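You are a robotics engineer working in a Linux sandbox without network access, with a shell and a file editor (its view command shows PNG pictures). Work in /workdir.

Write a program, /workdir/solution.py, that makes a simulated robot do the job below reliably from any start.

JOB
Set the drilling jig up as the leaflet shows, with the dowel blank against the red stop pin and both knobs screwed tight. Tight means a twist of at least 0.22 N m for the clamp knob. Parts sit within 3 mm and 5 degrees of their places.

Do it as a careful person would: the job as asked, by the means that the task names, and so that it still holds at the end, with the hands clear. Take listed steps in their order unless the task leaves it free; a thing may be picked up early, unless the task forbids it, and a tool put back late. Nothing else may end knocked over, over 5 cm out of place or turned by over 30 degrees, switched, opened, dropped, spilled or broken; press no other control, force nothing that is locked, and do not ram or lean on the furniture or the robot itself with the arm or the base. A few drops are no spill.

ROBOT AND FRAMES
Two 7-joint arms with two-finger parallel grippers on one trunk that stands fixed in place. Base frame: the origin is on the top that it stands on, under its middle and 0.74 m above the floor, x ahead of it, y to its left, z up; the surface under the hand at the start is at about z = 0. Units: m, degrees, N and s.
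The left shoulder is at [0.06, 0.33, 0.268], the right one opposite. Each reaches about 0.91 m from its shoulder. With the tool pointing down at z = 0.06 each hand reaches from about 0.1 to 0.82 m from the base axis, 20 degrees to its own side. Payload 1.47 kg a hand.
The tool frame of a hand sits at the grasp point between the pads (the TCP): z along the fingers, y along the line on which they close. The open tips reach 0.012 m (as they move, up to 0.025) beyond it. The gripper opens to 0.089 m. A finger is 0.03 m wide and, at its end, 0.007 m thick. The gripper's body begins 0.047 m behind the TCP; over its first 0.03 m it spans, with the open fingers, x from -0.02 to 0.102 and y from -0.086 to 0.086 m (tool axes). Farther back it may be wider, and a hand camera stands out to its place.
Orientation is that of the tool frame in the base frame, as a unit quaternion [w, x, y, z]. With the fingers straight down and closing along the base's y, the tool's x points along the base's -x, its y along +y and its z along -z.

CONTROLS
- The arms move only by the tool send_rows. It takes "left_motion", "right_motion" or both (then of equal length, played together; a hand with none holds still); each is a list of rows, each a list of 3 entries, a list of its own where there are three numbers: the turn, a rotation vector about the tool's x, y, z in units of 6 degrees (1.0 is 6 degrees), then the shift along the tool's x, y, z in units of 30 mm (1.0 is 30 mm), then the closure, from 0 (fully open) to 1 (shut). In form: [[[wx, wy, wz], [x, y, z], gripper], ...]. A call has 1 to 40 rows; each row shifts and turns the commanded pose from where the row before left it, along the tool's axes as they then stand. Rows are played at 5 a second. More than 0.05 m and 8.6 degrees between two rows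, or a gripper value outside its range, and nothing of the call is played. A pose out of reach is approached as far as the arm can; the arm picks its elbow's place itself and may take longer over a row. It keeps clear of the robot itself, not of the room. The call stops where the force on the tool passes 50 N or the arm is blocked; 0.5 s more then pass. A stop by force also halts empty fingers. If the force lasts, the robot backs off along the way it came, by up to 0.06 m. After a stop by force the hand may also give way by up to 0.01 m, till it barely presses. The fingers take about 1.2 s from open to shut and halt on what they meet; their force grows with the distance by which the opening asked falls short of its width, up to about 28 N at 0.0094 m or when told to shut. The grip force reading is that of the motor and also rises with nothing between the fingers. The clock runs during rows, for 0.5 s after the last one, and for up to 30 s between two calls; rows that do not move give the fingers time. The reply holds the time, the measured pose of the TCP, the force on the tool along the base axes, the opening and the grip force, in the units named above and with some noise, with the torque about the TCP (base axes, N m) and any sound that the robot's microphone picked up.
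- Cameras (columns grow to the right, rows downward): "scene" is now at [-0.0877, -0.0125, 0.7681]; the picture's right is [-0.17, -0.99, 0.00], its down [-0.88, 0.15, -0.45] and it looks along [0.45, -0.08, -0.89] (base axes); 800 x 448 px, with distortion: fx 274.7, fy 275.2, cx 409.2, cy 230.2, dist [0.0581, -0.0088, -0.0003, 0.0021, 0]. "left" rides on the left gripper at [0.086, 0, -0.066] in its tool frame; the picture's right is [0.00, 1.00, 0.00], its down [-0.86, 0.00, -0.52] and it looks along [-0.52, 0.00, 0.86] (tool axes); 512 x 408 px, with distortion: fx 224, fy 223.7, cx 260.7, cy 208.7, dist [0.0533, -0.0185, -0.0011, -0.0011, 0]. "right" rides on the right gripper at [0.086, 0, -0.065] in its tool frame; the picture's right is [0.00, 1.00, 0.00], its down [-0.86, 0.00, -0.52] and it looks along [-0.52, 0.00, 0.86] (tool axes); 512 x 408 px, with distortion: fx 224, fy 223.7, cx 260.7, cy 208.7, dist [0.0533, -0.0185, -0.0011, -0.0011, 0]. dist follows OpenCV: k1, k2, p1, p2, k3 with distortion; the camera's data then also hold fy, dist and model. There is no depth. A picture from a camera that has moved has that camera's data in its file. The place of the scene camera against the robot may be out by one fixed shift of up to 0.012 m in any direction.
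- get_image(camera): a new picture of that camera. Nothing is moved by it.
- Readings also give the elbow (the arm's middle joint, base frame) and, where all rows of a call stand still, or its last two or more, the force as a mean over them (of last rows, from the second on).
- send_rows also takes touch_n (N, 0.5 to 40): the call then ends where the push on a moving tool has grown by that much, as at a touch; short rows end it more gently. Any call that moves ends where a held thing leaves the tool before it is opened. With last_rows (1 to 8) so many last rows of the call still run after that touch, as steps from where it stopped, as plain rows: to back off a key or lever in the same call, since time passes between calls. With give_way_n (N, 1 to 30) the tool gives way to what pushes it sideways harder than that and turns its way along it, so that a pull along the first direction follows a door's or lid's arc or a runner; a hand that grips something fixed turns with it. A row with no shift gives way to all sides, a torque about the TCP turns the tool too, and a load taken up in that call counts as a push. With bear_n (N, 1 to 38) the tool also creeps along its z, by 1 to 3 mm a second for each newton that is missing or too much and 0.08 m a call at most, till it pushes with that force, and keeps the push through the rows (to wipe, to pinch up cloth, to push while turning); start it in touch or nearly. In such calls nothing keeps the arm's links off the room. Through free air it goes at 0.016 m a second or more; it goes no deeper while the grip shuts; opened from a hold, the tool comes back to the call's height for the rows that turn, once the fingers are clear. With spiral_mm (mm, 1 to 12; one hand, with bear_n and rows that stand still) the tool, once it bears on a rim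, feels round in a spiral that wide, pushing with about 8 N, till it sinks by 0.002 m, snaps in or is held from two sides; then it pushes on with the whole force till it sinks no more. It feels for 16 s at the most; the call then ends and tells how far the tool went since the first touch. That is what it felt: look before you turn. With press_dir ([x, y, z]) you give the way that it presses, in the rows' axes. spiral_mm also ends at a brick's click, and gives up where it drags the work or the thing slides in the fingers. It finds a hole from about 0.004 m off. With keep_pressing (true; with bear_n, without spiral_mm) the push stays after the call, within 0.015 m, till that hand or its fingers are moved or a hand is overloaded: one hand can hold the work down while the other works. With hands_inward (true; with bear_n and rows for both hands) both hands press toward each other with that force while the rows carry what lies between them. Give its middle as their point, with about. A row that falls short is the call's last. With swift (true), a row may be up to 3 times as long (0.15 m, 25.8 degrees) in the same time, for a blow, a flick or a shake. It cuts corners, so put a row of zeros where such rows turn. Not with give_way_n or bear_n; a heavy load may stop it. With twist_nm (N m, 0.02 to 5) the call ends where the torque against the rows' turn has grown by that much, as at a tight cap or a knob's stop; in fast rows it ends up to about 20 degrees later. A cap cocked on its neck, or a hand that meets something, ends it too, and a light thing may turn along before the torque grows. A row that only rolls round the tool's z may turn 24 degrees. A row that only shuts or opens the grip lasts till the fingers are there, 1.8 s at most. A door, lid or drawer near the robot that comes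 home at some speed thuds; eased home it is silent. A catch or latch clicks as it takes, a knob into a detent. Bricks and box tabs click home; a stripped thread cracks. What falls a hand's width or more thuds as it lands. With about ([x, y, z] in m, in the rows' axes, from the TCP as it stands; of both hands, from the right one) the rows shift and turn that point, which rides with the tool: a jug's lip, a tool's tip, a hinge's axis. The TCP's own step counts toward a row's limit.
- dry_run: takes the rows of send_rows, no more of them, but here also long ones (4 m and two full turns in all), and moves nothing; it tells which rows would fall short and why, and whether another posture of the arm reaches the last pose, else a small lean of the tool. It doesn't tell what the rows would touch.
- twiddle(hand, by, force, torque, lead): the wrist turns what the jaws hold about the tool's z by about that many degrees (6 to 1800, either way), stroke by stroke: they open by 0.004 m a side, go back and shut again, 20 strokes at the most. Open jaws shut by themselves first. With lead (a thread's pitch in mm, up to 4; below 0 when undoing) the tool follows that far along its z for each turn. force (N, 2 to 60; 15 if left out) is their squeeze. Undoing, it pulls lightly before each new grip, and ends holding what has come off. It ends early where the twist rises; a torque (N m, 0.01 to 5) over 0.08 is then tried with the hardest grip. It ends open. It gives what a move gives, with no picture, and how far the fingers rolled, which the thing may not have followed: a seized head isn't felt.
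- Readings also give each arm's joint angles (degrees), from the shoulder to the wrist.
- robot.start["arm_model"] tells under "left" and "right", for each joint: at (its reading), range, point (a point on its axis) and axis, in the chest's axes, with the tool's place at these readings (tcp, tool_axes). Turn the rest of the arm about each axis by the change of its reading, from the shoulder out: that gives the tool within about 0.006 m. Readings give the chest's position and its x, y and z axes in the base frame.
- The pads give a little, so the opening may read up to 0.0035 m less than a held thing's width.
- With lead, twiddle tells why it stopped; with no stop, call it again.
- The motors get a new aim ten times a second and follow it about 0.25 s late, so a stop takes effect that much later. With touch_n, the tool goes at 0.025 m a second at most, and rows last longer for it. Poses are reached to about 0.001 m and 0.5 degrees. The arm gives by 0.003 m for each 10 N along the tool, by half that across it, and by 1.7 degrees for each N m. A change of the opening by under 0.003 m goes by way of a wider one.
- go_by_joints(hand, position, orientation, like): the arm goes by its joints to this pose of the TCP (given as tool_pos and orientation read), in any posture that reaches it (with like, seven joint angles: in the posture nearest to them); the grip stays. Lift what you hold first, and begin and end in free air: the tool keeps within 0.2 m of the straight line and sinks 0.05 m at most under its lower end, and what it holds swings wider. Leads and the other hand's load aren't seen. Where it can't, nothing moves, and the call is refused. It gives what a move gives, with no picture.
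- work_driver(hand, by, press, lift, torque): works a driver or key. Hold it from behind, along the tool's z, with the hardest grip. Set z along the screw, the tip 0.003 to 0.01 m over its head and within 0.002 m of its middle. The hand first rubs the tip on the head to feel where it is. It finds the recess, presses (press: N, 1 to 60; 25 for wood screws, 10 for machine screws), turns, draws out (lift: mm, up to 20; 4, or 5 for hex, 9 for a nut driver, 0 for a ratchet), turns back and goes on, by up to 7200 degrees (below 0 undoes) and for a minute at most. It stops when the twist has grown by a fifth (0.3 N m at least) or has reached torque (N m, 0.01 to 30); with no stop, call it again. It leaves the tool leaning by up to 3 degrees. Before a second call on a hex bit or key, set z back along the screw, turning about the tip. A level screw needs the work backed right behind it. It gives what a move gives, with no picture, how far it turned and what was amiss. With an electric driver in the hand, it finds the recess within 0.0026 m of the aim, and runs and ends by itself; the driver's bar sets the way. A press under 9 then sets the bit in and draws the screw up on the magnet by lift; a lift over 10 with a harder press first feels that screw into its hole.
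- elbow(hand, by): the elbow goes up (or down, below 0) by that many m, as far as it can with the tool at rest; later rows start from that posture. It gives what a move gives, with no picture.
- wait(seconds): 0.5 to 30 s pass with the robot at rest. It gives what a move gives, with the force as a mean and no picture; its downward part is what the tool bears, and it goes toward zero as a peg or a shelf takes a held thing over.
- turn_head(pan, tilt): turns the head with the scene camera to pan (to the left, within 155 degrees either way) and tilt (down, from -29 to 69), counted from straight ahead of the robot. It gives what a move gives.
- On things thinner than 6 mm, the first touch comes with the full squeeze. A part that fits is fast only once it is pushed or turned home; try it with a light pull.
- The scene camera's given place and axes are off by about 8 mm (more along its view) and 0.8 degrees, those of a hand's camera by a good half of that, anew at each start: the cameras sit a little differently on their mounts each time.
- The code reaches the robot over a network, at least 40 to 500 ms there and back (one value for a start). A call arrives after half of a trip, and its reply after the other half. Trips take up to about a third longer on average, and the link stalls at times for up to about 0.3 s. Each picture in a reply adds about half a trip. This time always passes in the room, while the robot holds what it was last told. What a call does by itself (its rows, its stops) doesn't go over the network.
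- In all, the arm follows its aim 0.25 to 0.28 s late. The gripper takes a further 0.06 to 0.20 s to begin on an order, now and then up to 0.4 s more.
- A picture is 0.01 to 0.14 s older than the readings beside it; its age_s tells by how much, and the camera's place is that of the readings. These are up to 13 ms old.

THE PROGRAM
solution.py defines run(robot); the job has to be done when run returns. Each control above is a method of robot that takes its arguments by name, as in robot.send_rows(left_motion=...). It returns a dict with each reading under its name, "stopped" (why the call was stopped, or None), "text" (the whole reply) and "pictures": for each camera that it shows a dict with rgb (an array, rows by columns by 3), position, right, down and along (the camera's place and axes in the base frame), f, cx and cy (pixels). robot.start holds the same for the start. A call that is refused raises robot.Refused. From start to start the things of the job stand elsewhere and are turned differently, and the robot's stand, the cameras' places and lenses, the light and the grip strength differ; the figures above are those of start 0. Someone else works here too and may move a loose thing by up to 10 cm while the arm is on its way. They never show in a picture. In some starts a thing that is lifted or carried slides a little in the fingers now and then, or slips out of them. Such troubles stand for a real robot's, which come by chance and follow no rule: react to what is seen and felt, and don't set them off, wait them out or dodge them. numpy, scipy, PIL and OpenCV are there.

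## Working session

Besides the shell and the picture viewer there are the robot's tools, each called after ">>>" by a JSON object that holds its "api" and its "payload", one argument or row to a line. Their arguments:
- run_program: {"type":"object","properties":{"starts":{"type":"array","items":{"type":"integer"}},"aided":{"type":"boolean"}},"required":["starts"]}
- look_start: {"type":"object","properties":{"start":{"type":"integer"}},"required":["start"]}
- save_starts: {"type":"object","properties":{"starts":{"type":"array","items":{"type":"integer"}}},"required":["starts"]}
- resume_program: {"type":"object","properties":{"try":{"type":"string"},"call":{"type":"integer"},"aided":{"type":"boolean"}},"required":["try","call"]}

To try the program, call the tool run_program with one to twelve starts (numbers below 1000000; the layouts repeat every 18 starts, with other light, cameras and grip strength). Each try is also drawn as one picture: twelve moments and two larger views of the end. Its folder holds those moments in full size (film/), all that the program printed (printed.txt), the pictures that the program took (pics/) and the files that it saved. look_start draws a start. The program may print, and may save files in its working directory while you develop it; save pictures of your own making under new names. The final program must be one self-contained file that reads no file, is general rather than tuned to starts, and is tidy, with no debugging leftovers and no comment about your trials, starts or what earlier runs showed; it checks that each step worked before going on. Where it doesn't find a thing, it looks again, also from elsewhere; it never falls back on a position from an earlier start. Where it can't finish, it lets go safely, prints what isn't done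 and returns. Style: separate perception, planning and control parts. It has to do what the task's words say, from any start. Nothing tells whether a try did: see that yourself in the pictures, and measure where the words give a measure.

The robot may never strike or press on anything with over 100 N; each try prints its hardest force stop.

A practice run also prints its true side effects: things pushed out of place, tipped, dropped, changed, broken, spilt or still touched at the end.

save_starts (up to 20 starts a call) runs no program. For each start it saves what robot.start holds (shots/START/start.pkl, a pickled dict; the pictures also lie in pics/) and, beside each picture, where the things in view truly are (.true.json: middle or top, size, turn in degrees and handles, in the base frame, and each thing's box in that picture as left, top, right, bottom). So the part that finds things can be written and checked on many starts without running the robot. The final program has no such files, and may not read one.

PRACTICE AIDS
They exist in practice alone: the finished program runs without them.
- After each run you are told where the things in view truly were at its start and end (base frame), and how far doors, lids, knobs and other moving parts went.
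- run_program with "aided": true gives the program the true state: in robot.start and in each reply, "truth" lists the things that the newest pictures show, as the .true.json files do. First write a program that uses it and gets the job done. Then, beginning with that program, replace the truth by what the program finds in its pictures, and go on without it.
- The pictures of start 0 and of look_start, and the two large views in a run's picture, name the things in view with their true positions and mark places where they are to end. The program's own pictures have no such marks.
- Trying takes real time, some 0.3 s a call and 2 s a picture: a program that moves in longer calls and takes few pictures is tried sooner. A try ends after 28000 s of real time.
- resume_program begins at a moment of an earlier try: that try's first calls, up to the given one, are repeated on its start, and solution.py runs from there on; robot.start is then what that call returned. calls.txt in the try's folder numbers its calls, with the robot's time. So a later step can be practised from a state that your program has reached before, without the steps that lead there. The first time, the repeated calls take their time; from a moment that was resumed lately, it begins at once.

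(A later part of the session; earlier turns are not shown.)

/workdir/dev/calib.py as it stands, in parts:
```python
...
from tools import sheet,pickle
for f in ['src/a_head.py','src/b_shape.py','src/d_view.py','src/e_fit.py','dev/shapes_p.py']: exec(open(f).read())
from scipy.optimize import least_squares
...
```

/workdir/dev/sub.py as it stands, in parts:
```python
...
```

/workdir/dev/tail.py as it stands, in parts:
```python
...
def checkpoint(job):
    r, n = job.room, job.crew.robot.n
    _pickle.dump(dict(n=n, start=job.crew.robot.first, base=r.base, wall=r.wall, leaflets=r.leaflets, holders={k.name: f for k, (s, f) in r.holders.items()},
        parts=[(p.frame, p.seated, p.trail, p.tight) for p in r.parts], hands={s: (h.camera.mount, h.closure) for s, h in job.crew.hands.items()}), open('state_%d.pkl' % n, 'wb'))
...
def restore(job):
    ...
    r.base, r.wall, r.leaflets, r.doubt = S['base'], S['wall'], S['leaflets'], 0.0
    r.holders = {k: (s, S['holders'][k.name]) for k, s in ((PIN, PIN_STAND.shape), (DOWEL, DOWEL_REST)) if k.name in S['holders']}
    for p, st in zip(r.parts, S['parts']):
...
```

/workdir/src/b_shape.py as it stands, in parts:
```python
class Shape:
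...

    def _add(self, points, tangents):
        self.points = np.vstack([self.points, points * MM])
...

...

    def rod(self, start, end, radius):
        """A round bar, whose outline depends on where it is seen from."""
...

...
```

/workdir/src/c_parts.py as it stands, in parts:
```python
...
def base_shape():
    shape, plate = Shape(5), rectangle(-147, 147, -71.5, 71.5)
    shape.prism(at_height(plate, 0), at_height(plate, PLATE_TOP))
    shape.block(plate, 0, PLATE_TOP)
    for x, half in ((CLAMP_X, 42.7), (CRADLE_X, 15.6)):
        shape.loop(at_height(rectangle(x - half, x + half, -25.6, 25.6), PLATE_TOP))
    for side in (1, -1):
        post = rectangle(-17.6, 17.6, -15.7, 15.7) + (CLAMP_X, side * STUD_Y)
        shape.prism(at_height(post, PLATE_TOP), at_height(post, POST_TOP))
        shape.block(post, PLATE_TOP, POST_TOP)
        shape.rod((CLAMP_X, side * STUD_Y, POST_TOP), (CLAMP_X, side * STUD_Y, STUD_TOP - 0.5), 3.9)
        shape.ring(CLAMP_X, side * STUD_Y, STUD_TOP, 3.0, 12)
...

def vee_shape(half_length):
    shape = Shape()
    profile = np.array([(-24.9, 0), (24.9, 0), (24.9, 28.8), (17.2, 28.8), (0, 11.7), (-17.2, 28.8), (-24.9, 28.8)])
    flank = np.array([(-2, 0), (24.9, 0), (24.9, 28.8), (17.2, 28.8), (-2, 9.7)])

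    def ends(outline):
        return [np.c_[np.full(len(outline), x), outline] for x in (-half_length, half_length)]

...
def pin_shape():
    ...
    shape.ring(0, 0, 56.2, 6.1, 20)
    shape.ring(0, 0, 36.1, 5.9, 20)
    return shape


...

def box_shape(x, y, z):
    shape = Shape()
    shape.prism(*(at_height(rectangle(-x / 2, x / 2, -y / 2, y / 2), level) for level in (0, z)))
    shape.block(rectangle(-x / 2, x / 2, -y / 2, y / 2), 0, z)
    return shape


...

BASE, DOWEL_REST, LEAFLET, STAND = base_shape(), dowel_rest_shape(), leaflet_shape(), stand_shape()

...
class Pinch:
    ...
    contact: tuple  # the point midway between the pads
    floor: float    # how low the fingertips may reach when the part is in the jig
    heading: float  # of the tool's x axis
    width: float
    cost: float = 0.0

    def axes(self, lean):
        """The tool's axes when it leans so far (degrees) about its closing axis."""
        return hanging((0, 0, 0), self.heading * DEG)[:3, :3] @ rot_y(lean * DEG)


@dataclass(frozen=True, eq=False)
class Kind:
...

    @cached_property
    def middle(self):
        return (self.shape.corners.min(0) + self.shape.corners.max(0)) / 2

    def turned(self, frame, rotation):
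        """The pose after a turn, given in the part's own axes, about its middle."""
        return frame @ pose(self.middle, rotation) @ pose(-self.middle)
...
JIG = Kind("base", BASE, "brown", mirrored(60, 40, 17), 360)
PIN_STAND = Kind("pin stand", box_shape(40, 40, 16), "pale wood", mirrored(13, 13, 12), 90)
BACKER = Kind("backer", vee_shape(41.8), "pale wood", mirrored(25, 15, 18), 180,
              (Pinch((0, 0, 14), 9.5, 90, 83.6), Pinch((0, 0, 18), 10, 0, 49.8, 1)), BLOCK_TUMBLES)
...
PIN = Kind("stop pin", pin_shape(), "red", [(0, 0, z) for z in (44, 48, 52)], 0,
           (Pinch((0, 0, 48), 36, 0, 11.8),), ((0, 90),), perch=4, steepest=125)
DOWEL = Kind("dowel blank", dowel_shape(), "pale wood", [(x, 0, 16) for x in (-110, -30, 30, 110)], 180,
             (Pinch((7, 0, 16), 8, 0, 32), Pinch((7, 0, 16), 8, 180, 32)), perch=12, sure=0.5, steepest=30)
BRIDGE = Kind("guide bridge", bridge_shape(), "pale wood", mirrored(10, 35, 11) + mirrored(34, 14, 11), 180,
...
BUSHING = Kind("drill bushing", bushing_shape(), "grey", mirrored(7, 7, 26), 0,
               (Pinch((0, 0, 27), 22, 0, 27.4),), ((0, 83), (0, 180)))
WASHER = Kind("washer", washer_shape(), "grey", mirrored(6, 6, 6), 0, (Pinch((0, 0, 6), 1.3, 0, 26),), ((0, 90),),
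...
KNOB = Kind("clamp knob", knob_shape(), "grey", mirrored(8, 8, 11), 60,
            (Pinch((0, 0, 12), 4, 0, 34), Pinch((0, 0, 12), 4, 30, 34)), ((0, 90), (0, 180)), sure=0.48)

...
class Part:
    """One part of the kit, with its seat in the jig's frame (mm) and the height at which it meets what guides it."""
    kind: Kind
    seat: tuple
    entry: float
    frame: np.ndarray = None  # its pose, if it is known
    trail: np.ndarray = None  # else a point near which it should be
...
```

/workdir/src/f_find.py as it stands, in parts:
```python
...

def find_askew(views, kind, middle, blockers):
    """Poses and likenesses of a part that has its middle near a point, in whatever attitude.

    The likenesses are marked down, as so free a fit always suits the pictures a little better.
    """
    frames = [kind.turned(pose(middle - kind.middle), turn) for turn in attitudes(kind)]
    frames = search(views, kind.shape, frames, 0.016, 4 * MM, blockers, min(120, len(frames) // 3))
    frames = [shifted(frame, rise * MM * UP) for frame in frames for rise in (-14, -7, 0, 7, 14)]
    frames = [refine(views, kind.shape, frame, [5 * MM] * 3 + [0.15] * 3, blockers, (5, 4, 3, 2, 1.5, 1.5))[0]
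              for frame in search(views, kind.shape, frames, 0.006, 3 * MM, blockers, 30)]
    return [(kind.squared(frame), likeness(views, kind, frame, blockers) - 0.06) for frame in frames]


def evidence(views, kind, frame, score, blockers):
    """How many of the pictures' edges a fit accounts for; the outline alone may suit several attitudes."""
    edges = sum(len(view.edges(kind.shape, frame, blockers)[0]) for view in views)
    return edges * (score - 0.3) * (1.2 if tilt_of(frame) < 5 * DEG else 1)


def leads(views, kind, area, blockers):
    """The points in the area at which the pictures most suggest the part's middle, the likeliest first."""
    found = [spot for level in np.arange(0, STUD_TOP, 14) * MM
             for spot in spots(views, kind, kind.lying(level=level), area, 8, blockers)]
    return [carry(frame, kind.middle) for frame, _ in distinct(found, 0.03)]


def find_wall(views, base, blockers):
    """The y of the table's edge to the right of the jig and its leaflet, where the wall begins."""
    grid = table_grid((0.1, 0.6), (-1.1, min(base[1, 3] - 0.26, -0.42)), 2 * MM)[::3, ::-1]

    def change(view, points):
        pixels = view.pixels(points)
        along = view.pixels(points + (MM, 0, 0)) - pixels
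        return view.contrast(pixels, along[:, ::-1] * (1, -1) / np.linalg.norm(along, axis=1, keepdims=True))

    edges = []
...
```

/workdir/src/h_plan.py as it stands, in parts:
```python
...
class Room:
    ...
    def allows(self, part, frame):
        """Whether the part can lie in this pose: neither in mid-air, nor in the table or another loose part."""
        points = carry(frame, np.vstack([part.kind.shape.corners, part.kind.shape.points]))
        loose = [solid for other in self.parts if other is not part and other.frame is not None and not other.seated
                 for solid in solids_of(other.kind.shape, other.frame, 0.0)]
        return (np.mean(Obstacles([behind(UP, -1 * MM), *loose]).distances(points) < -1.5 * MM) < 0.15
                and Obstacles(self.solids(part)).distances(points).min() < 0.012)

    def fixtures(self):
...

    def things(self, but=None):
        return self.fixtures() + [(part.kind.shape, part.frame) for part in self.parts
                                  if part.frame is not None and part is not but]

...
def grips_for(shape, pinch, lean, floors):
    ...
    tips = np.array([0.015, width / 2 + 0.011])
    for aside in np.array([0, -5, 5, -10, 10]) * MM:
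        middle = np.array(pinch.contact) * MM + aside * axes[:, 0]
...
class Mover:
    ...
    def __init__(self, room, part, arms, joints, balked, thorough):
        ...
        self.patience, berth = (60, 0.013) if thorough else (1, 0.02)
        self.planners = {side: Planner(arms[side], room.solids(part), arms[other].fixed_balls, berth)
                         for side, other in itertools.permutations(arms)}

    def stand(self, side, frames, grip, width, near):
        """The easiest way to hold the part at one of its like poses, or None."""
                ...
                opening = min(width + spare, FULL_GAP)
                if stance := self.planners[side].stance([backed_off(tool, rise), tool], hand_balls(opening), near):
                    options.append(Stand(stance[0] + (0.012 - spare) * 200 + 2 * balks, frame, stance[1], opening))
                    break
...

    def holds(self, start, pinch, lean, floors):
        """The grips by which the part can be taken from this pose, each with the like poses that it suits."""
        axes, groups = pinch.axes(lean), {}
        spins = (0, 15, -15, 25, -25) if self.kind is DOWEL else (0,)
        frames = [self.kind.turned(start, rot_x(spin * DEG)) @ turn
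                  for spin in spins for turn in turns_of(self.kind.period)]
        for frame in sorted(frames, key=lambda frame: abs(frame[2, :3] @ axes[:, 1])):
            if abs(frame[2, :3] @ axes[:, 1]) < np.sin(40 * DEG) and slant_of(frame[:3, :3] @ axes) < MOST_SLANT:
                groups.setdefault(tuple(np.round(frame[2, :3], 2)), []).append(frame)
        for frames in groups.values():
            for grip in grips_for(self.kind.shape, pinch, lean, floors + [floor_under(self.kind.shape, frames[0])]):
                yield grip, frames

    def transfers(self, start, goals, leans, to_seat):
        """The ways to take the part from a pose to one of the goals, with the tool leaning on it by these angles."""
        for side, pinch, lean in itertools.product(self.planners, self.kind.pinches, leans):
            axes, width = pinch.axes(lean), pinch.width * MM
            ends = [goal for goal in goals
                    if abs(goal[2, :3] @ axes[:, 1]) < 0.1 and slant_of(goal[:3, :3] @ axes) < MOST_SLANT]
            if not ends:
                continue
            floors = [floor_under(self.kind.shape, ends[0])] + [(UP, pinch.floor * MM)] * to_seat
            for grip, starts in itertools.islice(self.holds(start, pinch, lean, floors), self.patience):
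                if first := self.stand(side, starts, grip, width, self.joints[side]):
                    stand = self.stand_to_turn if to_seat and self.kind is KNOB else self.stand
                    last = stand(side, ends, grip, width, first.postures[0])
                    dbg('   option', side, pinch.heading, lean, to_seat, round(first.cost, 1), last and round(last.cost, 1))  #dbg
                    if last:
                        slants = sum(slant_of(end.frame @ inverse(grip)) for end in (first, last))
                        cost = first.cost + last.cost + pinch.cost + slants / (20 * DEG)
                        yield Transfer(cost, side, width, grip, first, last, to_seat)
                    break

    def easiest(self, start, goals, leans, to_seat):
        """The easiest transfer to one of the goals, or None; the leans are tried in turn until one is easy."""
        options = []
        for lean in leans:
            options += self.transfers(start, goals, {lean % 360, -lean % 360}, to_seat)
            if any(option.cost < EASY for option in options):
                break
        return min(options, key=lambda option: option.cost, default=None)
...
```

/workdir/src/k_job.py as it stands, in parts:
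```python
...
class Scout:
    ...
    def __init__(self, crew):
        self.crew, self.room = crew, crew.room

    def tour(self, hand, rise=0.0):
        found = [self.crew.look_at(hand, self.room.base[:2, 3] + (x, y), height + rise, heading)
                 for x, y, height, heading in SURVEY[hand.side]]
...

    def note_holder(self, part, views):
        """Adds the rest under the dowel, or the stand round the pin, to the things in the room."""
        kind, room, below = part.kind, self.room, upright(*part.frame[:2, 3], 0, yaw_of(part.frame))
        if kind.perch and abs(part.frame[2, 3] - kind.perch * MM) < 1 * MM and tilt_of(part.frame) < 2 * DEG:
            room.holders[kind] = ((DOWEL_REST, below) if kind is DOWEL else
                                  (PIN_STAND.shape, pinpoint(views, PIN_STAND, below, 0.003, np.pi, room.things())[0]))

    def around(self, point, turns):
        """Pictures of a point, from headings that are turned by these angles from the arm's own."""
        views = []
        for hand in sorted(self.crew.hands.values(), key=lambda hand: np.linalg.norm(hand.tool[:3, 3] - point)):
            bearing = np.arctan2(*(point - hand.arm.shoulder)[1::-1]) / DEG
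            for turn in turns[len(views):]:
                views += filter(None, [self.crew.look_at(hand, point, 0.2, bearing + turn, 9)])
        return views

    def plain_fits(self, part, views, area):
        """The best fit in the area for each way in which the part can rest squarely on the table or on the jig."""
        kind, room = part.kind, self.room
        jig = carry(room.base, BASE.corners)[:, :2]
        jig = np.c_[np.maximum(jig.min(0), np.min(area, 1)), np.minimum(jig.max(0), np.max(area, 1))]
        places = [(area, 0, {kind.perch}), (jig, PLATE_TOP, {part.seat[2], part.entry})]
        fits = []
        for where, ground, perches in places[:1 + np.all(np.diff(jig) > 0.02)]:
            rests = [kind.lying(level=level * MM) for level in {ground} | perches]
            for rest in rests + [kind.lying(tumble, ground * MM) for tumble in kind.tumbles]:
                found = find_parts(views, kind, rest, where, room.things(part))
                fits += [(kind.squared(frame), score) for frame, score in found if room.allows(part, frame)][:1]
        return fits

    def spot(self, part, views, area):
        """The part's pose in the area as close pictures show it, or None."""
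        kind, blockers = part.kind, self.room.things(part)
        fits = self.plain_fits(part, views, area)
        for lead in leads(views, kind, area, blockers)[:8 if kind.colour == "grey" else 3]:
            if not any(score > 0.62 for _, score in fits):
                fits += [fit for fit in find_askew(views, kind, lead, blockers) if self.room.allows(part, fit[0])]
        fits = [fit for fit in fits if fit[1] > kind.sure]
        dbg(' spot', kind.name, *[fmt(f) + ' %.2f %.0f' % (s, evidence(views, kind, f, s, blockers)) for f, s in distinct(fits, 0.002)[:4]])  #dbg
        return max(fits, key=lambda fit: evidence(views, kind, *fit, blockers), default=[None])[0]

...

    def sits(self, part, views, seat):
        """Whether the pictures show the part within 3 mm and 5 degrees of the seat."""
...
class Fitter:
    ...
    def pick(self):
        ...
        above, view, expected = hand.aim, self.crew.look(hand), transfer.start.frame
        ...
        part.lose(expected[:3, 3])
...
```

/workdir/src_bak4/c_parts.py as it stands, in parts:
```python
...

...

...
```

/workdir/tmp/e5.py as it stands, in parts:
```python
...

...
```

```bash
cd /workdir && python3 - <<'E'
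import sys,re;sys.path.insert(0,'dev')
from sub import sub
sub('src/c_parts.py',
('''    shape.ring(0, 0, 36.1, 5.9, 20)
''','''    shape.ring(0, 0, 36.1, 5.9, 20)
    shape.ring(0, 0, 0.6, 5.6, 20)
'''),
('''    floor: float    # how low the fingertips may reach when the part is in the jig
    heading: float  # of the tool's x axis
    width: float
    cost: float = 0.0

    def axes(self, lean):
        """The tool's axes when it leans so far (degrees) about its closing axis."""
        return hanging((0, 0, 0), self.heading * DEG)[:3, :3] @ rot_y(lean * DEG)
''','''    floor: float    # how low the fingertips may reach when the part is in the jig
    heading: float  # of the tool's x axis; None if the pads close on the two ends of a lying round part
    width: float
    cost: float = 0.0

    def axes(self, lean):
        """The tool's axes when it leans so far (degrees) about its closing axis."""
        if self.heading is None:
            return hanging((0, 0, 0), np.pi / 2)[:3, :3] @ rot_x(np.pi / 2)
        return hanging((0, 0, 0), self.heading * DEG)[:3, :3] @ rot_y(lean * DEG)
'''),
('''           (Pinch((0, 0, 48), 36, 0, 11.8),), ((0, 90),), perch=4, steepest=125)''',
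'''           (Pinch((0, 0, 50), 20, 0, 11.8), Pinch((0, 0, 34), 20, 0, 11.8, 3), Pinch((0, 0, 12), 20, 0, 11.8, 4),
            Pinch((0, 0, 29), 20, None, 58, 4)), ((0, 90),), perch=4, steepest=125)'''),
('''(Pinch((7, 0, 16), 8, 0, 32), Pinch((7, 0, 16), 8, 180, 32)), perch=12, sure=0.5, steepest=30)''',
'''tuple(Pinch((x, 0, 16), 8, heading, 32, (x - 7) / 8) for x in (7, 45, 75) for heading in (0, 180)),
             perch=12, sure=0.5, steepest=30)'''),
('''(Pinch((0, 0, 27), 22, 0, 27.4),), ((0, 83), (0, 180)))''','''(Pinch((0, 0, 27), 22, 0, 27.4), Pinch((0, 0, 5), 22, 0, 21.6, 1), Pinch((0, 0, 15.4), 22, None, 30.8, 3)),
               ((0, 83), (0, 180)))'''),
('''(Pinch((0, 0, 12), 4, 0, 34), Pinch((0, 0, 12), 4, 30, 34)), ((0, 90), (0, 180)), sure=0.48)''',
'''(Pinch((0, 0, 12), 4, 0, 34), Pinch((0, 0, 12), 4, 30, 34), Pinch((0, 0, 5), 6, 0, 34, 1),
             Pinch((0, 0, 8.8), 4, None, 17.6, 3)), ((0, 90), (0, 180)), sure=0.48)'''))
s=open('src/h_plan.py').read()
a=s.index('    def holds(self, start, pinch, lean, floors):')
s=s[:a]+'''    def holds(self, start, pinch, lean, floors):
        """The grips by which the part can be taken from this pose, each with the like poses that it suits."""
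        axes, groups = pinch.axes(lean), {}
        spins = (0, 15, -15, 25, -25) if self.kind is DOWEL else (0,)
        frames = [self.kind.turned(start, rot_x(spin * DEG)) @ turn
                  for spin in spins for turn in turns_of(self.kind.period)]
        leanings = [(abs(frame[2, :3] @ axes[:, 1]), slant_of(frame[:3, :3] @ axes)) for frame in frames]
        for (sideways, slant), frame in sorted(zip(leanings, frames), key=lambda item: tuple(np.round(item[0], 2))):
            if sideways < np.sin(40 * DEG) and slant < MOST_SLANT:
                groups.setdefault(tuple(np.round(frame[2, :3], 2)), []).append(frame)
        for frames in groups.values():
            for grip in grips_for(self.kind.shape, pinch, lean, floors + [floor_under(self.kind.shape, frames[0])]):
                yield grip, frames

    def transfers(self, start, goals, leans, to_seat):
        """The ways to take the part from a pose to one of the goals, with the tool leaning on it by these angles."""
        for side, pinch, lean in itertools.product(self.planners, self.kind.pinches, leans):
            axes, width = pinch.axes(lean), pinch.width * MM
            ends = [goal for goal in goals
                    if abs(goal[2, :3] @ axes[:, 1]) < 0.15 and slant_of(goal[:3, :3] @ axes) < MOST_SLANT]
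            if not ends:
                continue
            up, floor = floor_under(self.kind.shape, ends[0])
            floors = [(up, pinch.floor * MM if to_seat else floor - lowest(self.kind.shape, ends[0]))]
            for grip, starts in itertools.islice(self.holds(start, pinch, lean, floors), self.patience):
                if first := self.stand(side, starts, grip, width, self.joints[side]):
                    stand = self.stand_to_turn if to_seat and self.kind is KNOB else self.stand
                    last = stand(side, ends, grip, width, first.postures[0])
                    dbg('   option', side, pinch.heading, lean, to_seat, round(first.cost, 1), last and round(last.cost, 1))  #dbg
                    if last:
                        slants = sum(slant_of(end.frame @ inverse(grip)) for end in (first, last))
                        cost = first.cost + last.cost + pinch.cost + slants / (20 * DEG)
                        yield Transfer(cost, side, width, grip, first, last, to_seat)
                    break

    def easiest(self, start, goals, leans, to_seat):
        """The easiest transfer to one of the goals, or None; the leans are tried in turn until one is easy."""
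        options = []
        for lean in leans:
            options += self.transfers(start, goals, {lean % 360, -lean % 360}, to_seat)
            if any(option.cost < EASY for option in options):
                break
        return min(options, key=lambda option: option.cost, default=None)

    def rests(self, spot, stage):
        """The poses of this stage in which the part can be laid down at a spot."""
        frames = [frame for frame in map(self.kind.lying, ((0, 0), *self.kind.tumbles)) if stage_of(frame) == stage]
        if stage == 0:
            return [spot @ turn @ frames[0] for turn in turns_of(self.kind.period)]
        return [spot @ turn @ frame @ flip for turn in turns_of(30) for frame in frames for flip in turns_of(180)]

    def onward(self, start, spots):
        """The easiest transfer to the seat or, for a tumbled part, to a more upright rest at one of the spots."""
        stage = stage_of(start)
        if stage == 0:
            return self.easiest(start, self.seats(), (0,) if self.kind is KNOB else (0, 15, 30), True)
        if self.kind is PIN:
            return self.easiest(start, self.seats(), LEANS[1], True)
        rise = 6 * MM * UP * (self.kind is WASHER)  # the leaning fingers reach below so thin a part
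        ways = (self.easiest(start, self.rests(shifted(spot, rise), stage - 1), LEANS[2 * stage - 1], False)
                for spot in spots)
        return next(filter(None, ways), None)

    def relay(self, start, spots):
        """The easiest transfer of the part, as upright as it is, to a spot from which its way on is easy."""
        stage = stage_of(start)
        for spot in spots:
            goals = self.rests(spot, stage)
            if stage == 1:
                goals = sorted((goal for goal in goals if goal[0, 2] < -0.7), key=lambda goal: goal[0, 2])
            if transfer := self.easiest(start, goals, LEANS[2 * stage], False):
                onward = self.onward(transfer.goal.frame, [spot])
                if onward and onward.cost < self.tolerable(stage):
                    return transfer
        return None

    @staticmethod
    def tolerable(stage):
        return EASY * (2.5 if stage else 2)

    def best(self):
        """The transfer to make next, or None."""
        start, spots = self.part.frame, self.room.free_spots(self.part)
        onward = self.onward(start, spots)
        if onward and onward.cost < self.tolerable(stage_of(start)):
            return onward
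        relay = self.relay(start, spots)
        return relay if relay and (onward is None or relay.cost + EASY < onward.cost) else onward


EASY, MOST_SLANT = 7.0, 63 * DEG
# The tool's leans on a part (degrees), by the sum of its stages where it is taken and where it is laid down.
LEANS = [(0, 15, 30, 45, 58), (45, 30, 58), (90, 75, 105, 60, 120, 45, 135), (135, 150, 122), (180, 165, 150, 135)]
'''
open('src/h_plan.py','w').write(s)
sub('src/h_plan.py',
('''                if stance := self.planners[side].stance([backed_off(tool, rise), tool], hand_balls(opening), near):
''','''                key = (side, tool.tobytes(), rise, opening, near.tobytes())
                if key not in self.stances:
                    self.stances[key] = self.planners[side].stance([backed_off(tool, rise), tool], hand_balls(opening), near)
                if stance := self.stances[key]:
'''),
('''        self.planners = {side: Planner(arms[side], room.solids(part), arms[other].fixed_balls, berth)
                         for side, other in itertools.permutations(arms)}
''','''        self.planners = {side: Planner(arms[side], room.solids(part), arms[other].fixed_balls, berth)
                         for side, other in itertools.permutations(arms)}
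        self.stances = {}
'''),
("for aside in np.array([0, -5, 5, -10, 10]) * MM:","for aside in np.array([0, -5, 5, -9, 9, -12, 12]) * MM:"))
E
(timeout 560 python3 tmp/mc.py 0:2 1:2 2:2 3:3 4:3 5:5 6:5 7:7 8:7 9:9 10:9 > tmp/mc_a.txt &  timeout 560 python3 tmp/mc.py 11:0 12:0 14:1 15:1 16:4 17:10 29:10 30:6 32:8 33:2 > tmp/mc_b.txt; wait); cat tmp/mc_a.txt tmp/mc_b.txt
```

```text
0:2 pin (0, 90) [ 313. -265.] gap 4 l8/0 l9/32 (34s)
1:2 pin (0, 90) [ 348. -187.] gap 4 l11/32 (5s)
2:2 pin (0, 90) [ 516. -291.] gap 1 l9/32 (5s)
3:3 blank (0, 0) [ 511. -225.] gap 2 NONE (15s)
4:3 blank (0, 0) [455. -91.] gap 4 l1/0 (2s)
5:5 bushing (0, 180) [ 138. -307.] gap 4 r15/58 l8/25 l2/0 (10s)
6:5 bushing (0, 180) [249. -58.] gap 1 l12/58 r9/25 l2/0 (7s)
7:7 washer (0, 90) [ 136. -302.] gap 4 NONE (4s)
8:7 washer (0, 0) [ 177. -413.] gap 67 r7/30 (19s)
9:9 knob (0, 180) [ 229. -190.] gap 19 l11/30 l10/32 l2/0 (15s)
10:9 knob (0, 180) [ 316. -435.] gap 26 l10/58 l12/32 l2/0 (15s)
11:0 backer (0, 0) [477. 242.] gap 41 l2/0 (1s)
12:0 backer (180, 0) [313. 183.] gap 18 l10/45 l10/32 l2/0 (7s)
14:1 cradle (0, 0) [ 239. -198.] gap 4 l2/0 (1s)
15:1 cradle (180, 0) [ 530. -410.] gap 86 r11/30 r10/32 r3/0 (3s)
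16:4 bridge (0, 0) [138.  56.] gap 12 l6/0 (3s)
29:10 knob (0, 180) [ 552. -350.] gap 88 l10/58 r3/0 r13/32 r2/0 (24s)
30:6 bushing (0, 0) [ 389. -420.] gap 3 r7/15 (3s)
32:8 washer (0, 0) [ 457. -321.] gap 16 r4/0 (4s)
33:2 pin (0, 90) [ 481. -408.] gap 50 r9/45 (4s)
```

```bash
cd /workdir && sed -i 's/Pinch((0, 0, 5), 6, 0, 34, 1)/Pinch((0, 0, 5), 8, 0, 34, 1)/' src/c_parts.py && (nohup python3 tmp/mc.py $(seq 100 179) > tmp/mc_c.txt 2>&1 &) ; sleep 3; sed -n '/^class Room/,/^PASSING/p' src/h_plan.py | sed -n '14,24p'; grep -n "holders" src/*.py dev/*.py tmp/t5.py | cut -c1-140
```

```text
        return (0.0, self.back), (self.wall, self.base[1, 3] + 0.5)

    def seat(self, part):
        return self.base @ pose(np.array(part.seat) * MM)

    def over_jig(self, point, margin=0.0):
        return bool(np.all(np.abs(carry(inverse(self.base), point)[:2]) < BASE.corners.max(0)[:2] + margin))

    def hover(self, frame):
        """The height to which a part is lifted from this pose, and from which it is lowered to it."""
        return 0.122 if self.over_jig(frame[:3, 3]) else PASSING_HEIGHT + 0.012
src/h_plan.py:140:    """What is known of the table: the wall beside it, the leaflets, the jig, the parts and their holders."""
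src/h_plan.py:143:        self.wall, self.base, self.leaflets, self.holders, self.parts = None, None, [], {}, kit()
src/h_plan.py:196:        for shape, frame in self.things(but) + list(self.holders.values()):
src/k_job.py:71:            room.holders[kind] = ((DOWEL_REST, below) if kind is DOWEL else
dev/tail.py:52:    _pickle.dump(dict(n=n, start=job.crew.robot.first, base=r.base, wall=r.wall, leaflets=r.leaflets, holders={k.name: f for 
dev/tail.py:59:    r.holders = {k: (s, S['holders'][k.name]) for k, s in ((PIN, PIN_STAND.shape), (DOWEL, DOWEL_REST)) if k.name in S['holde
tmp/t5.py:13:        if t['name']=='pin stand': room.holders[PIN]=(PIN_STAND.shape,f)
tmp/t5.py:14:        if t['name']=='single dowel rest': room.holders[DOWEL]=(DOWEL_REST,f)
```

```bash
cd /workdir && python3 - <<'E'
import sys,re;sys.path.insert(0,'dev')
from sub import sub
sub('src/b_shape.py',
('''    def _add(self, points, tangents):''','''    @cached_property
    def usual_count(self):
        """How many edge points show from a usual side."""
        return np.mean([len(self.edges(np.array(eye))[0]) for eye in itertools.product((-0.3, 0.3), repeat=3)])

    def _add(self, points, tangents):'''))
sub('src/c_parts.py',
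('''    shape = Shape()
    shape.block(rectangle(-80, 80, -8, 8), 0, 7)
    for x in (-80, 80):
        shape.block(rectangle(x - 8, x + 8, -23, 23), 0, 12)
    return shape
''','''    shape = Shape()
    shape.box(rectangle(-73, 73, -7, 7), 0, 5)
    for x in (-80, 80):
        shape.box(rectangle(x - 7, x + 7, -23, 23), 0, 13)
    return shape
'''),
('''    shape.prism(at_height(plate, 0), at_height(plate, PLATE_TOP))
    shape.block(plate, 0, PLATE_TOP)
''','''    shape.box(plate, 0, PLATE_TOP)
'''),
('''        post = rectangle(-17.6, 17.6, -15.7, 15.7) + (CLAMP_X, side * STUD_Y)
        shape.prism(at_height(post, PLATE_TOP), at_height(post, POST_TOP))
        shape.block(post, PLATE_TOP, POST_TOP)
''','''        shape.box(rectangle(-17.6, 17.6, -15.7, 15.7) + (CLAMP_X, side * STUD_Y), PLATE_TOP, POST_TOP)
'''),
('''    shape, plate = Shape(5), rectangle(-147, 147, -71.5, 71.5)
    shape.box(plate, 0, PLATE_TOP)
''','''    shape = Shape(5)
    shape.box(rectangle(-147, 147, -71.5, 71.5), 0, PLATE_TOP)
'''),
('''def box_shape(x, y, z):
    shape = Shape()
    shape.prism(*(at_height(rectangle(-x / 2, x / 2, -y / 2, y / 2), level) for level in (0, z)))
    shape.block(rectangle(-x / 2, x / 2, -y / 2, y / 2), 0, z)
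    return shape
''','''def pin_stand_shape():
    shape = Shape()
    shape.box(rectangle(-20, 20, -20, 20), 0, 16)
    return shape
'''),
("BASE, DOWEL_REST, LEAFLET, STAND = base_shape(), dowel_rest_shape(), leaflet_shape(), stand_shape()","BASE, LEAFLET, STAND = base_shape(), leaflet_shape(), stand_shape()"),
('''box_shape(40, 40, 16), "pale wood", mirrored(13, 13, 12), 90)
''','''pin_stand_shape(), "pale wood", mirrored(13, 13, 12), 90)
DOWEL_REST = Kind("dowel rest", dowel_rest_shape(), "pale wood", mirrored(80, 15, 10), 180)
'''),
('''    """One part of the kit, with its seat in the jig's frame (mm) and the height at which it meets what guides it."""
    kind: Kind
    seat: tuple
    entry: float
''','''    """One loose thing. A part of the jig has a seat in the jig's frame (mm), and a height at which it meets its guide."""
    kind: Kind
    seat: tuple = None
    entry: float = None
'''))
sub('src/b_shape.py',
('''    def rod(self, start, end, radius):''','''    def box(self, outline, z0, z1):
        """A block with its edges."""
        self.prism(at_height(outline, z0), at_height(outline, z1))
        self.block(outline, z0, z1)

    def rod(self, start, end, radius):'''))
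s=open('src/f_find.py').read()
a=s.index('def find_askew');b=s.index('def leads')
s=s[:a]+'''def find_askew(views, kind, middle, blockers):
    """Poses in which the pictures may show a part that has its middle near a point, in whatever attitude."""
    frames = [kind.turned(pose(middle - kind.middle), turn) for turn in attitudes(kind)]
    frames = search(views, kind.shape, frames, 0.016, 4 * MM, blockers, min(120, len(frames) // 3))
    frames = [shifted(frame, rise * MM * UP) for frame in frames for rise in (-14, -7, 0, 7, 14)]
    return [loosened(views, kind, frame, blockers) for frame in search(views, kind.shape, frames, 0.006, 3 * MM, blockers, 30)]


def loosened(views, kind, frame, blockers):
    """The pose near this one that fits best if the part may also rise and tilt."""
    return refine(views, kind.shape, frame, [5 * MM] * 3 + [0.15] * 3, blockers, (5, 4, 3, 2, 1.5, 1.5))[0]


def sight_of(views, kind, frame, blockers):
    """How many whole sights of the part the pictures would hold if it lay in this pose."""
    return sum(len(view.edges(kind.shape, frame, blockers)[0]) for view in views) / kind.shape.usual_count


class Fit:
    """A pose in which the pictures may show a part. A free fit is marked down, as it always suits them a little better."""

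    def __init__(self, views, kind, frame, blockers, free=False):
        self.frame, self.middle = kind.squared(frame), carry(frame, kind.middle)
        self.score = likeness(views, kind, frame, blockers) - 0.06 * free
        self.sight = sight_of(views, kind, frame, blockers)
        self.credible = self.score > kind.sure and self.sight > 1.0
        self.convincing = self.score > kind.sure + 0.12 and self.sight > 2.0

    @property
    def evidence(self):
        """How many of the pictures' edges it accounts for; the outline alone may suit several attitudes."""
        return self.sight * (self.score - 0.3) * (1.2 if tilt_of(self.frame) < 5 * DEG else 1)


'''+s[b:]
open('src/f_find.py','w').write(s)
sub('src/h_plan.py',
("None, None, [], {}, kit()","None, None, [], [], kit()"),
('''        """Whether the part can lie in this pose: neither in mid-air, nor in the table or another loose part."""
        points = carry(frame, np.vstack([part.kind.shape.corners, part.kind.shape.points]))
        loose = [solid for other in self.parts if other is not part and other.frame is not None and not other.seated
                 for solid in solids_of(other.kind.shape, other.frame, 0.0)]
        return (np.mean(Obstacles([behind(UP, -1 * MM), *loose]).distances(points) < -1.5 * MM) < 0.15
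                and Obstacles(self.solids(part)).distances(points).min() < 0.012)
''','''        """Whether the part can lie in this pose: on something, and not in anything that has no hollows."""
        def distances(points, things):
            solids = [solid for shape, place in things for solid in solids_of(shape, place, 0.0)]
            return Obstacles([behind(UP, 0.0), *solids]).distances(carry(frame, points))

        outside = np.vstack([part.kind.shape.corners, part.kind.shape.points])
        whole = [(other.kind.shape, other.frame) for other in self.loose(part) if other not in self.holders]
        whole += [thing for thing in self.fixtures() if thing[0] is not BASE]
        bearing = [thing for thing in self.things(part, holders=True) if thing[0] is not LEAFLET]
        return (np.mean(distances(np.vstack([outside, (outside + part.kind.middle) / 2]), whole) < -2 * MM) < 0.1
                and distances(outside, bearing).min() < 5 * MM)

    def loose(self, but):
        return [part for part in self.holders + self.parts if part.frame is not None and not part.seated and part is not but]
'''),
('''    def things(self, but=None):
        return self.fixtures() + [(part.kind.shape, part.frame) for part in self.parts
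''','''    def things(self, but=None, holders=False):
        return self.fixtures() + [(part.kind.shape, part.frame) for part in self.parts + self.holders * holders
'''),
("self.things(but) + list(self.holders.values())","self.things(but, holders=True)"))
s=open('src/k_job.py').read()
a=s.index('    def note_holder');b=s.index('    def sits(')
s=s[:a]+'''    def note_holder(self, part, views):
        """Adds the rest under the dowel, or the stand round the pin, to the things in the room."""
        below = upright(*part.frame[:2, 3], 0, yaw_of(part.frame))
        if part.kind is DOWEL:
            self.room.holders.append(Part(DOWEL_REST, frame=below))
        if part.kind is PIN:
            frame, _ = pinpoint(views, PIN_STAND, below, 0.003, np.pi, self.room.things())
            self.room.holders.append(Part(PIN_STAND, frame=frame))

    def around(self, point, turns):
        """Pictures of a point, from headings that are turned by these angles from the arm's own."""
        views = []
        for hand in sorted(self.crew.hands.values(), key=lambda hand: np.linalg.norm(hand.tool[:3, 3] - point)):
            bearing = np.arctan2(*(point - hand.arm.shoulder)[1::-1]) / DEG
            for turn in turns[len(views):]:
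                views += filter(None, [self.crew.look_at(hand, point, 0.2, bearing + turn, 9)])
        return views

    def follow_pushed(self, part, views, point):
        """Finds the loose things near a point again that the part may have pushed as it fell."""
        for other in self.room.loose(part):
            blockers = self.room.things(other)
            known = Fit(views, other.kind, other.frame, blockers)
            if np.linalg.norm(known.middle - point) < 0.2 and known.sight > 1.0 and not known.credible:
                frame, score = pinpoint(views, other.kind, other.frame, 0.035, 30 * DEG, blockers)
                dbg(' pushed?', other.kind.name, fmt(inverse(other.frame) @ frame), round(known.score, 2), round(score, 2))  #dbg
                if score > max(known.score + 0.1, other.kind.sure - 0.1):
                    other.frame = frame

    def plain_fits(self, part, views, area):
        """Fits in the area for the ways in which the part can rest squarely on the table or on the jig."""
        kind, room, blockers = part.kind, self.room, self.room.things(part)
        jig = carry(room.base, BASE.corners)[:, :2]
        jig = np.c_[np.maximum(jig.min(0), np.min(area, 1)), np.minimum(jig.max(0), np.max(area, 1))]
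        places = [(area, 0, {kind.perch}), (jig, PLATE_TOP, {part.seat[2], part.entry})]
        fits = []
        for where, ground, perches in places[:1 + np.all(np.diff(jig) > 0.02)]:
            rests = [kind.lying(level=level * MM) for level in {ground} | perches]
            for rest in rests + [kind.lying(tumble, ground * MM) for tumble in kind.tumbles]:
                fits += [Fit(views, kind, frame, blockers) for frame, score in find_parts(views, kind, rest, where, blockers)
                         if score > 0.3 and room.allows(part, frame)]
        return sorted(fits, key=lambda fit: -fit.evidence)

    def spot(self, part, views, area):
        """The best fit of the part in the area as close pictures show it, or None."""
        kind, blockers = part.kind, self.room.things(part)

        def free_fits(frames):
            return [Fit(views, kind, frame, blockers, free=True) for frame in frames if self.room.allows(part, frame)]

        fits = self.plain_fits(part, views, area)
        fits += free_fits(loosened(views, kind, fit.frame, blockers) for fit in fits[:4])
        for lead in leads(views, kind, area, blockers)[:8 if kind.colour == "grey" else 3]:
            if not any(fit.convincing for fit in fits):
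                fits += free_fits(find_askew(views, kind, lead, blockers))
        dbg(' spot', kind.name, *[fmt(f.frame) + ' %.2f %.1f' % (f.score, f.sight) for f in sorted(fits, key=lambda f: -f.evidence)[:3]])  #dbg
        return max((fit for fit in fits if fit.credible), key=lambda fit: fit.evidence, default=None)

    def examine(self, part, point, reach=0.15):
        """Looks closely for the part round a point, each time from other sides, and tells whether it is there."""
        views = self.around(point, np.array([-60, 0, 60]) + next(self.sides))
        if not views:
            return False
        if part.kind is not DOWEL and self.room.over_jig(point) and self.confirm(part, views):
            return True
        self.follow_pushed(part, views, point)
        fit = self.spot(part, views, [(max(middle - reach, low), min(middle + reach, high))
                                      for middle, (low, high) in zip(point, self.room.area)])
        if fit and not fit.convincing and np.linalg.norm((fit.middle - point)[:2]) > 0.07 and reach > 0.1:
            return self.examine(part, fit.middle, 0.06)
        part.frame = fit and fit.frame
        return fit is not None

    def seek(self, part):
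        """Finds a part again: where it was last known to be, and else all over the table."""
        crew, room, kind = self.crew, self.room, part.kind
        if part.trail is not None and self.examine(part, part.trail):
            return
        for rise in (0.0, 0.04):
            views = self.tour(crew.right, rise) + self.tour(crew.left, rise)
            points = [(pose(fit.middle), fit.evidence) for fit in self.plain_fits(part, views, room.area)]
            points = distinct(points, 0.1)[:3] + [(pose(lead), -1) for lead in leads(views, kind, room.area, room.things(part))[:3]]
            if any(self.examine(part, point[:3, 3], 0.08) for point, _ in distinct(points, 0.07)):
                return
        raise Defeat(f"the {kind.name} is nowhere to be seen")

'''+s[b:]
s=s.replace('''        self.crew, self.room = crew, crew.room

    def tour''','''        self.crew, self.room = crew, crew.room
        self.sides = itertools.cycle((0, 25, -25))

    def tour''')
s=s.replace('''        frame, score = pinpoint([view], kind, expected, 0.006, turn_step(kind.shape), self.room.things(part))
        dbg(' seen', fmt(frame), fmt(inverse(expected) @ frame), round(score, 2))  #dbg
        part.lose(expected[:3, 3])
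        if score < kind.sure - (0.14 if separation(frame, expected)[0] < 2.5 * MM else 0):
''','''        frame, score = pinpoint([view], kind, expected, 0.006, turn_step(kind.shape), self.room.things(part))
        dbg(' seen', fmt(frame), fmt(inverse(expected) @ frame), round(score, 2), 'sight', round(sight_of([view], kind, expected, self.room.things(part)), 2))  #dbg
        part.lose(carry(expected, kind.middle))
        if sight_of([view], kind, expected, self.room.things(part)) < 0.3:
            frame = expected
        elif score < kind.sure - (0.14 if separation(frame, expected)[0] < 2.5 * MM else 0):
''')
open('src/k_job.py','w').write(s)
sub('dev/tail.py',("holders={k.name: f for k, (s, f) in r.holders.items()}","holders={{'pin stand': 'stop pin', 'dowel rest': 'dowel blank'}[h.kind.name]: h.frame for h in r.holders}"),
("r.holders = {k: (s, S['holders'][k.name]) for k, s in ((PIN, PIN_STAND.shape), (DOWEL, DOWEL_REST)) if k.name in S['holders']}","r.holders = [Part(h, frame=S['holders'][k.name]) for k, h in ((PIN, PIN_STAND), (DOWEL, DOWEL_REST)) if k.name in S['holders']]"))
sub('tmp/seekviews.py',("r.holders={k:(s,S['holders'][k.name]) for k,s in ((PIN,PIN_STAND.shape),(DOWEL,DOWEL_REST)) if k.name in S['holders']}","r.holders = [Part(h, frame=S['holders'][k.name]) for k, h in ((PIN, PIN_STAND), (DOWEL, DOWEL_REST)) if k.name in S['holders']]"))
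sub('tmp/t5.py',("room.holders[PIN]=(PIN_STAND.shape,f)","room.holders.append(Part(PIN_STAND,frame=f))"),("room.holders[DOWEL]=(DOWEL_REST,f)","room.holders.append(Part(DOWEL_REST,frame=f))"))
sub('tmp/mc.py',("{k.name:f for k,(sh,f) in r.holders.items()}","{{'pin stand': 'stop pin', 'dowel rest': 'dowel blank'}[h.kind.name]: h.frame for h in r.holders}"),
("    for k,sh in ((PIN,PIN_STAND.shape),(DOWEL,DOWEL_REST)):\n        if k.name in Hd: room.holders[k]=(sh,Hd[k.name])","    room.holders=[Part(h,frame=Hd[k.name]) for k,h in ((PIN,PIN_STAND),(DOWEL,DOWEL_REST)) if k.name in Hd]"),
("room.things(p)+list(room.holders.values())","room.things(p,True)"))
sub('tmp/chaos.py',("f is not None and np.round(carry(f, part.kind.middle) / MM)","f is not None and np.round(f.middle / MM)"))
E
cat > tmp/s1.py <<'E'
exec(open('tmp/seekviews.py').read())
import warnings;warnings.filterwarnings('ignore')
for a in sys.argv[1:]:
    run,n=a.split(':');job,V=load_job(run if '_' in run else '019_start'+run,int(n));room=job.room;sc=job.scout
    p=next(p for p in room.parts if not p.done);V=V[:3];t=time.process_time()
    print('##',a,p.kind.name,len(V))
    sc.follow_pushed(p,V,p.trail)
    f=sc.spot(p,V,[(max(m-0.15,lo),min(m+0.15,hi)) for m,(lo,hi) in zip(p.trail,room.area)])
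    key=p.kind.name.split()[-1]
    T={tuple(np.round(np.array(t['centre'])/MM).astype(int).tolist()) for v in V for t in (v.truth or []) if t['name'].endswith(key)}
    print('  ->',f and (np.round(f.middle/MM),'tilt %.0f'%(tilt_of(f.frame)/DEG),bool(f.convincing)),T,'%.0fs'%(time.process_time()-t),flush=True)
E
timeout 570 python3 tmp/s1.py 300:243 302:130 303:434 304:108 305:136 306:407 307:131 301:141 303:259 302:83 | cut -c1-220; cat tmp/mc_c.txt | wc -l
```

```text
## 300:243 washer 3
 spot washer [159.3 -23.4 10.9 | 13.7 -84.5 0.0] 0.49 3.0 [159.4 -23.4 11.0 | 13.0 -84.4 0.0] 0.49 3.0 [160.5 -23.2 12.7 | 15.2 -90.0 0.0] 0.48 3.0
  -> None {(196, -103, 4), (157, -25, 13)} 56s
## 302:130 stop pin 3
 spot stop pin [417.3 -19.7 5.9 | -95.4 -90.0 0.0] 0.51 2.9 [417.3 -19.5 4.8 | -95.8 -87.7 -0.0] 0.45 3.0 [424.9 -20.3 20.5 | 92.5 -76.2 -180.0] 0.44 2.9
  -> (array([420.,   8.,   6.]), 'tilt 90', False) {(420, 10, 6)} 25s
## 303:434 clamp knob 3
 spot clamp knob [224.8 -438.0 17.6 | -134.6 0.0 -180.0] 0.76 3.1 [224.5 -438.1 17.2 | -134.2 0.8 -179.1] 0.71 3.1 [225.5 -437.6 -0.0 | -14.3 0.0 0.0] 0.58 2.8
  -> (array([ 225., -438.,    9.]), 'tilt 180', True) {(225, -439, 9), (282, -34, 100)} 27s
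## 304:108 stop pin 3
 spot stop pin [441.3 -221.6 30.3 | -168.0 -63.7 180.0] 0.52 2.9 [441.7 -221.5 29.6 | -168.0 -65.0 180.0] 0.51 2.9 [441.9 -221.6 30.4 | -168.2 -64.6 180.0] 0.51 2.9
  -> (array([ 417., -227.,   18.]), 'tilt 116', False) {(415, -227, 17)} 24s
## 305:136 stop pin 3
 spot stop pin [435.4 -211.4 5.9 | -70.8 -90.0 0.0] 0.50 2.9 [438.4 -210.6 17.3 | 114.9 -79.3 180.0] 0.45 2.9 [439.3 -209.8 22.4 | 116.1 -75.3 -180.0] 0.44 2.9
  -> (array([ 426., -185.,    6.]), 'tilt 90', False) {(423, -184, 6)} 28s
## 306:407 clamp knob 3
 pushed? dowel rest [-0.4 1.8 -0.0 | -0.1 -0.0 0.0] 0.4 0.45
 spot clamp knob [499.3 -176.0 18.2 | -1.2 72.1 -1.1] 0.42 2.0 [500.7 -191.9 13.9 | 2.1 72.1 1.9] 0.43 2.0 [500.8 -196.9 13.4 | 77.5 34.2 68.2] 0.42 1.9
  -> None {(282, -34, 100), (468, -351, 9)} 156s
## 307:131 dowel blank 3
 pushed? dowel rest [-1.0 -22.0 -0.0 | 0.5 -0.0 -0.0] 0.1 0.48
 spot dowel blank [436.3 -19.7 -0.0 | 88.9 -0.0 0.0] 0.78 2.5 [436.1 -19.3 -1.1 | 88.9 -0.2 0.0] 0.75 2.5 [436.8 9.2 -0.0 | 89.0 -0.0 0.0] 0.57 2.5
  -> (array([436., -20.,  16.]), 'tilt 0', True) {(437, -19, 16)} 22s
## 301:141 tail cradle 3
 spot tail cradle [252.2 -760.0 14.9 | 4.4 90.0 0.0] 0.45 1.9 [267.1 -759.2 28.8 | 5.5 -0.0 180.0] 0.40 1.8 [252.1 -760.0 14.3 | 179.2 89.1 175.0] 0.39 1.9
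  -> (array([ 267., -759.,   15.]), 'tilt 90', False) {(267, -759, 15)} 68s
75
```

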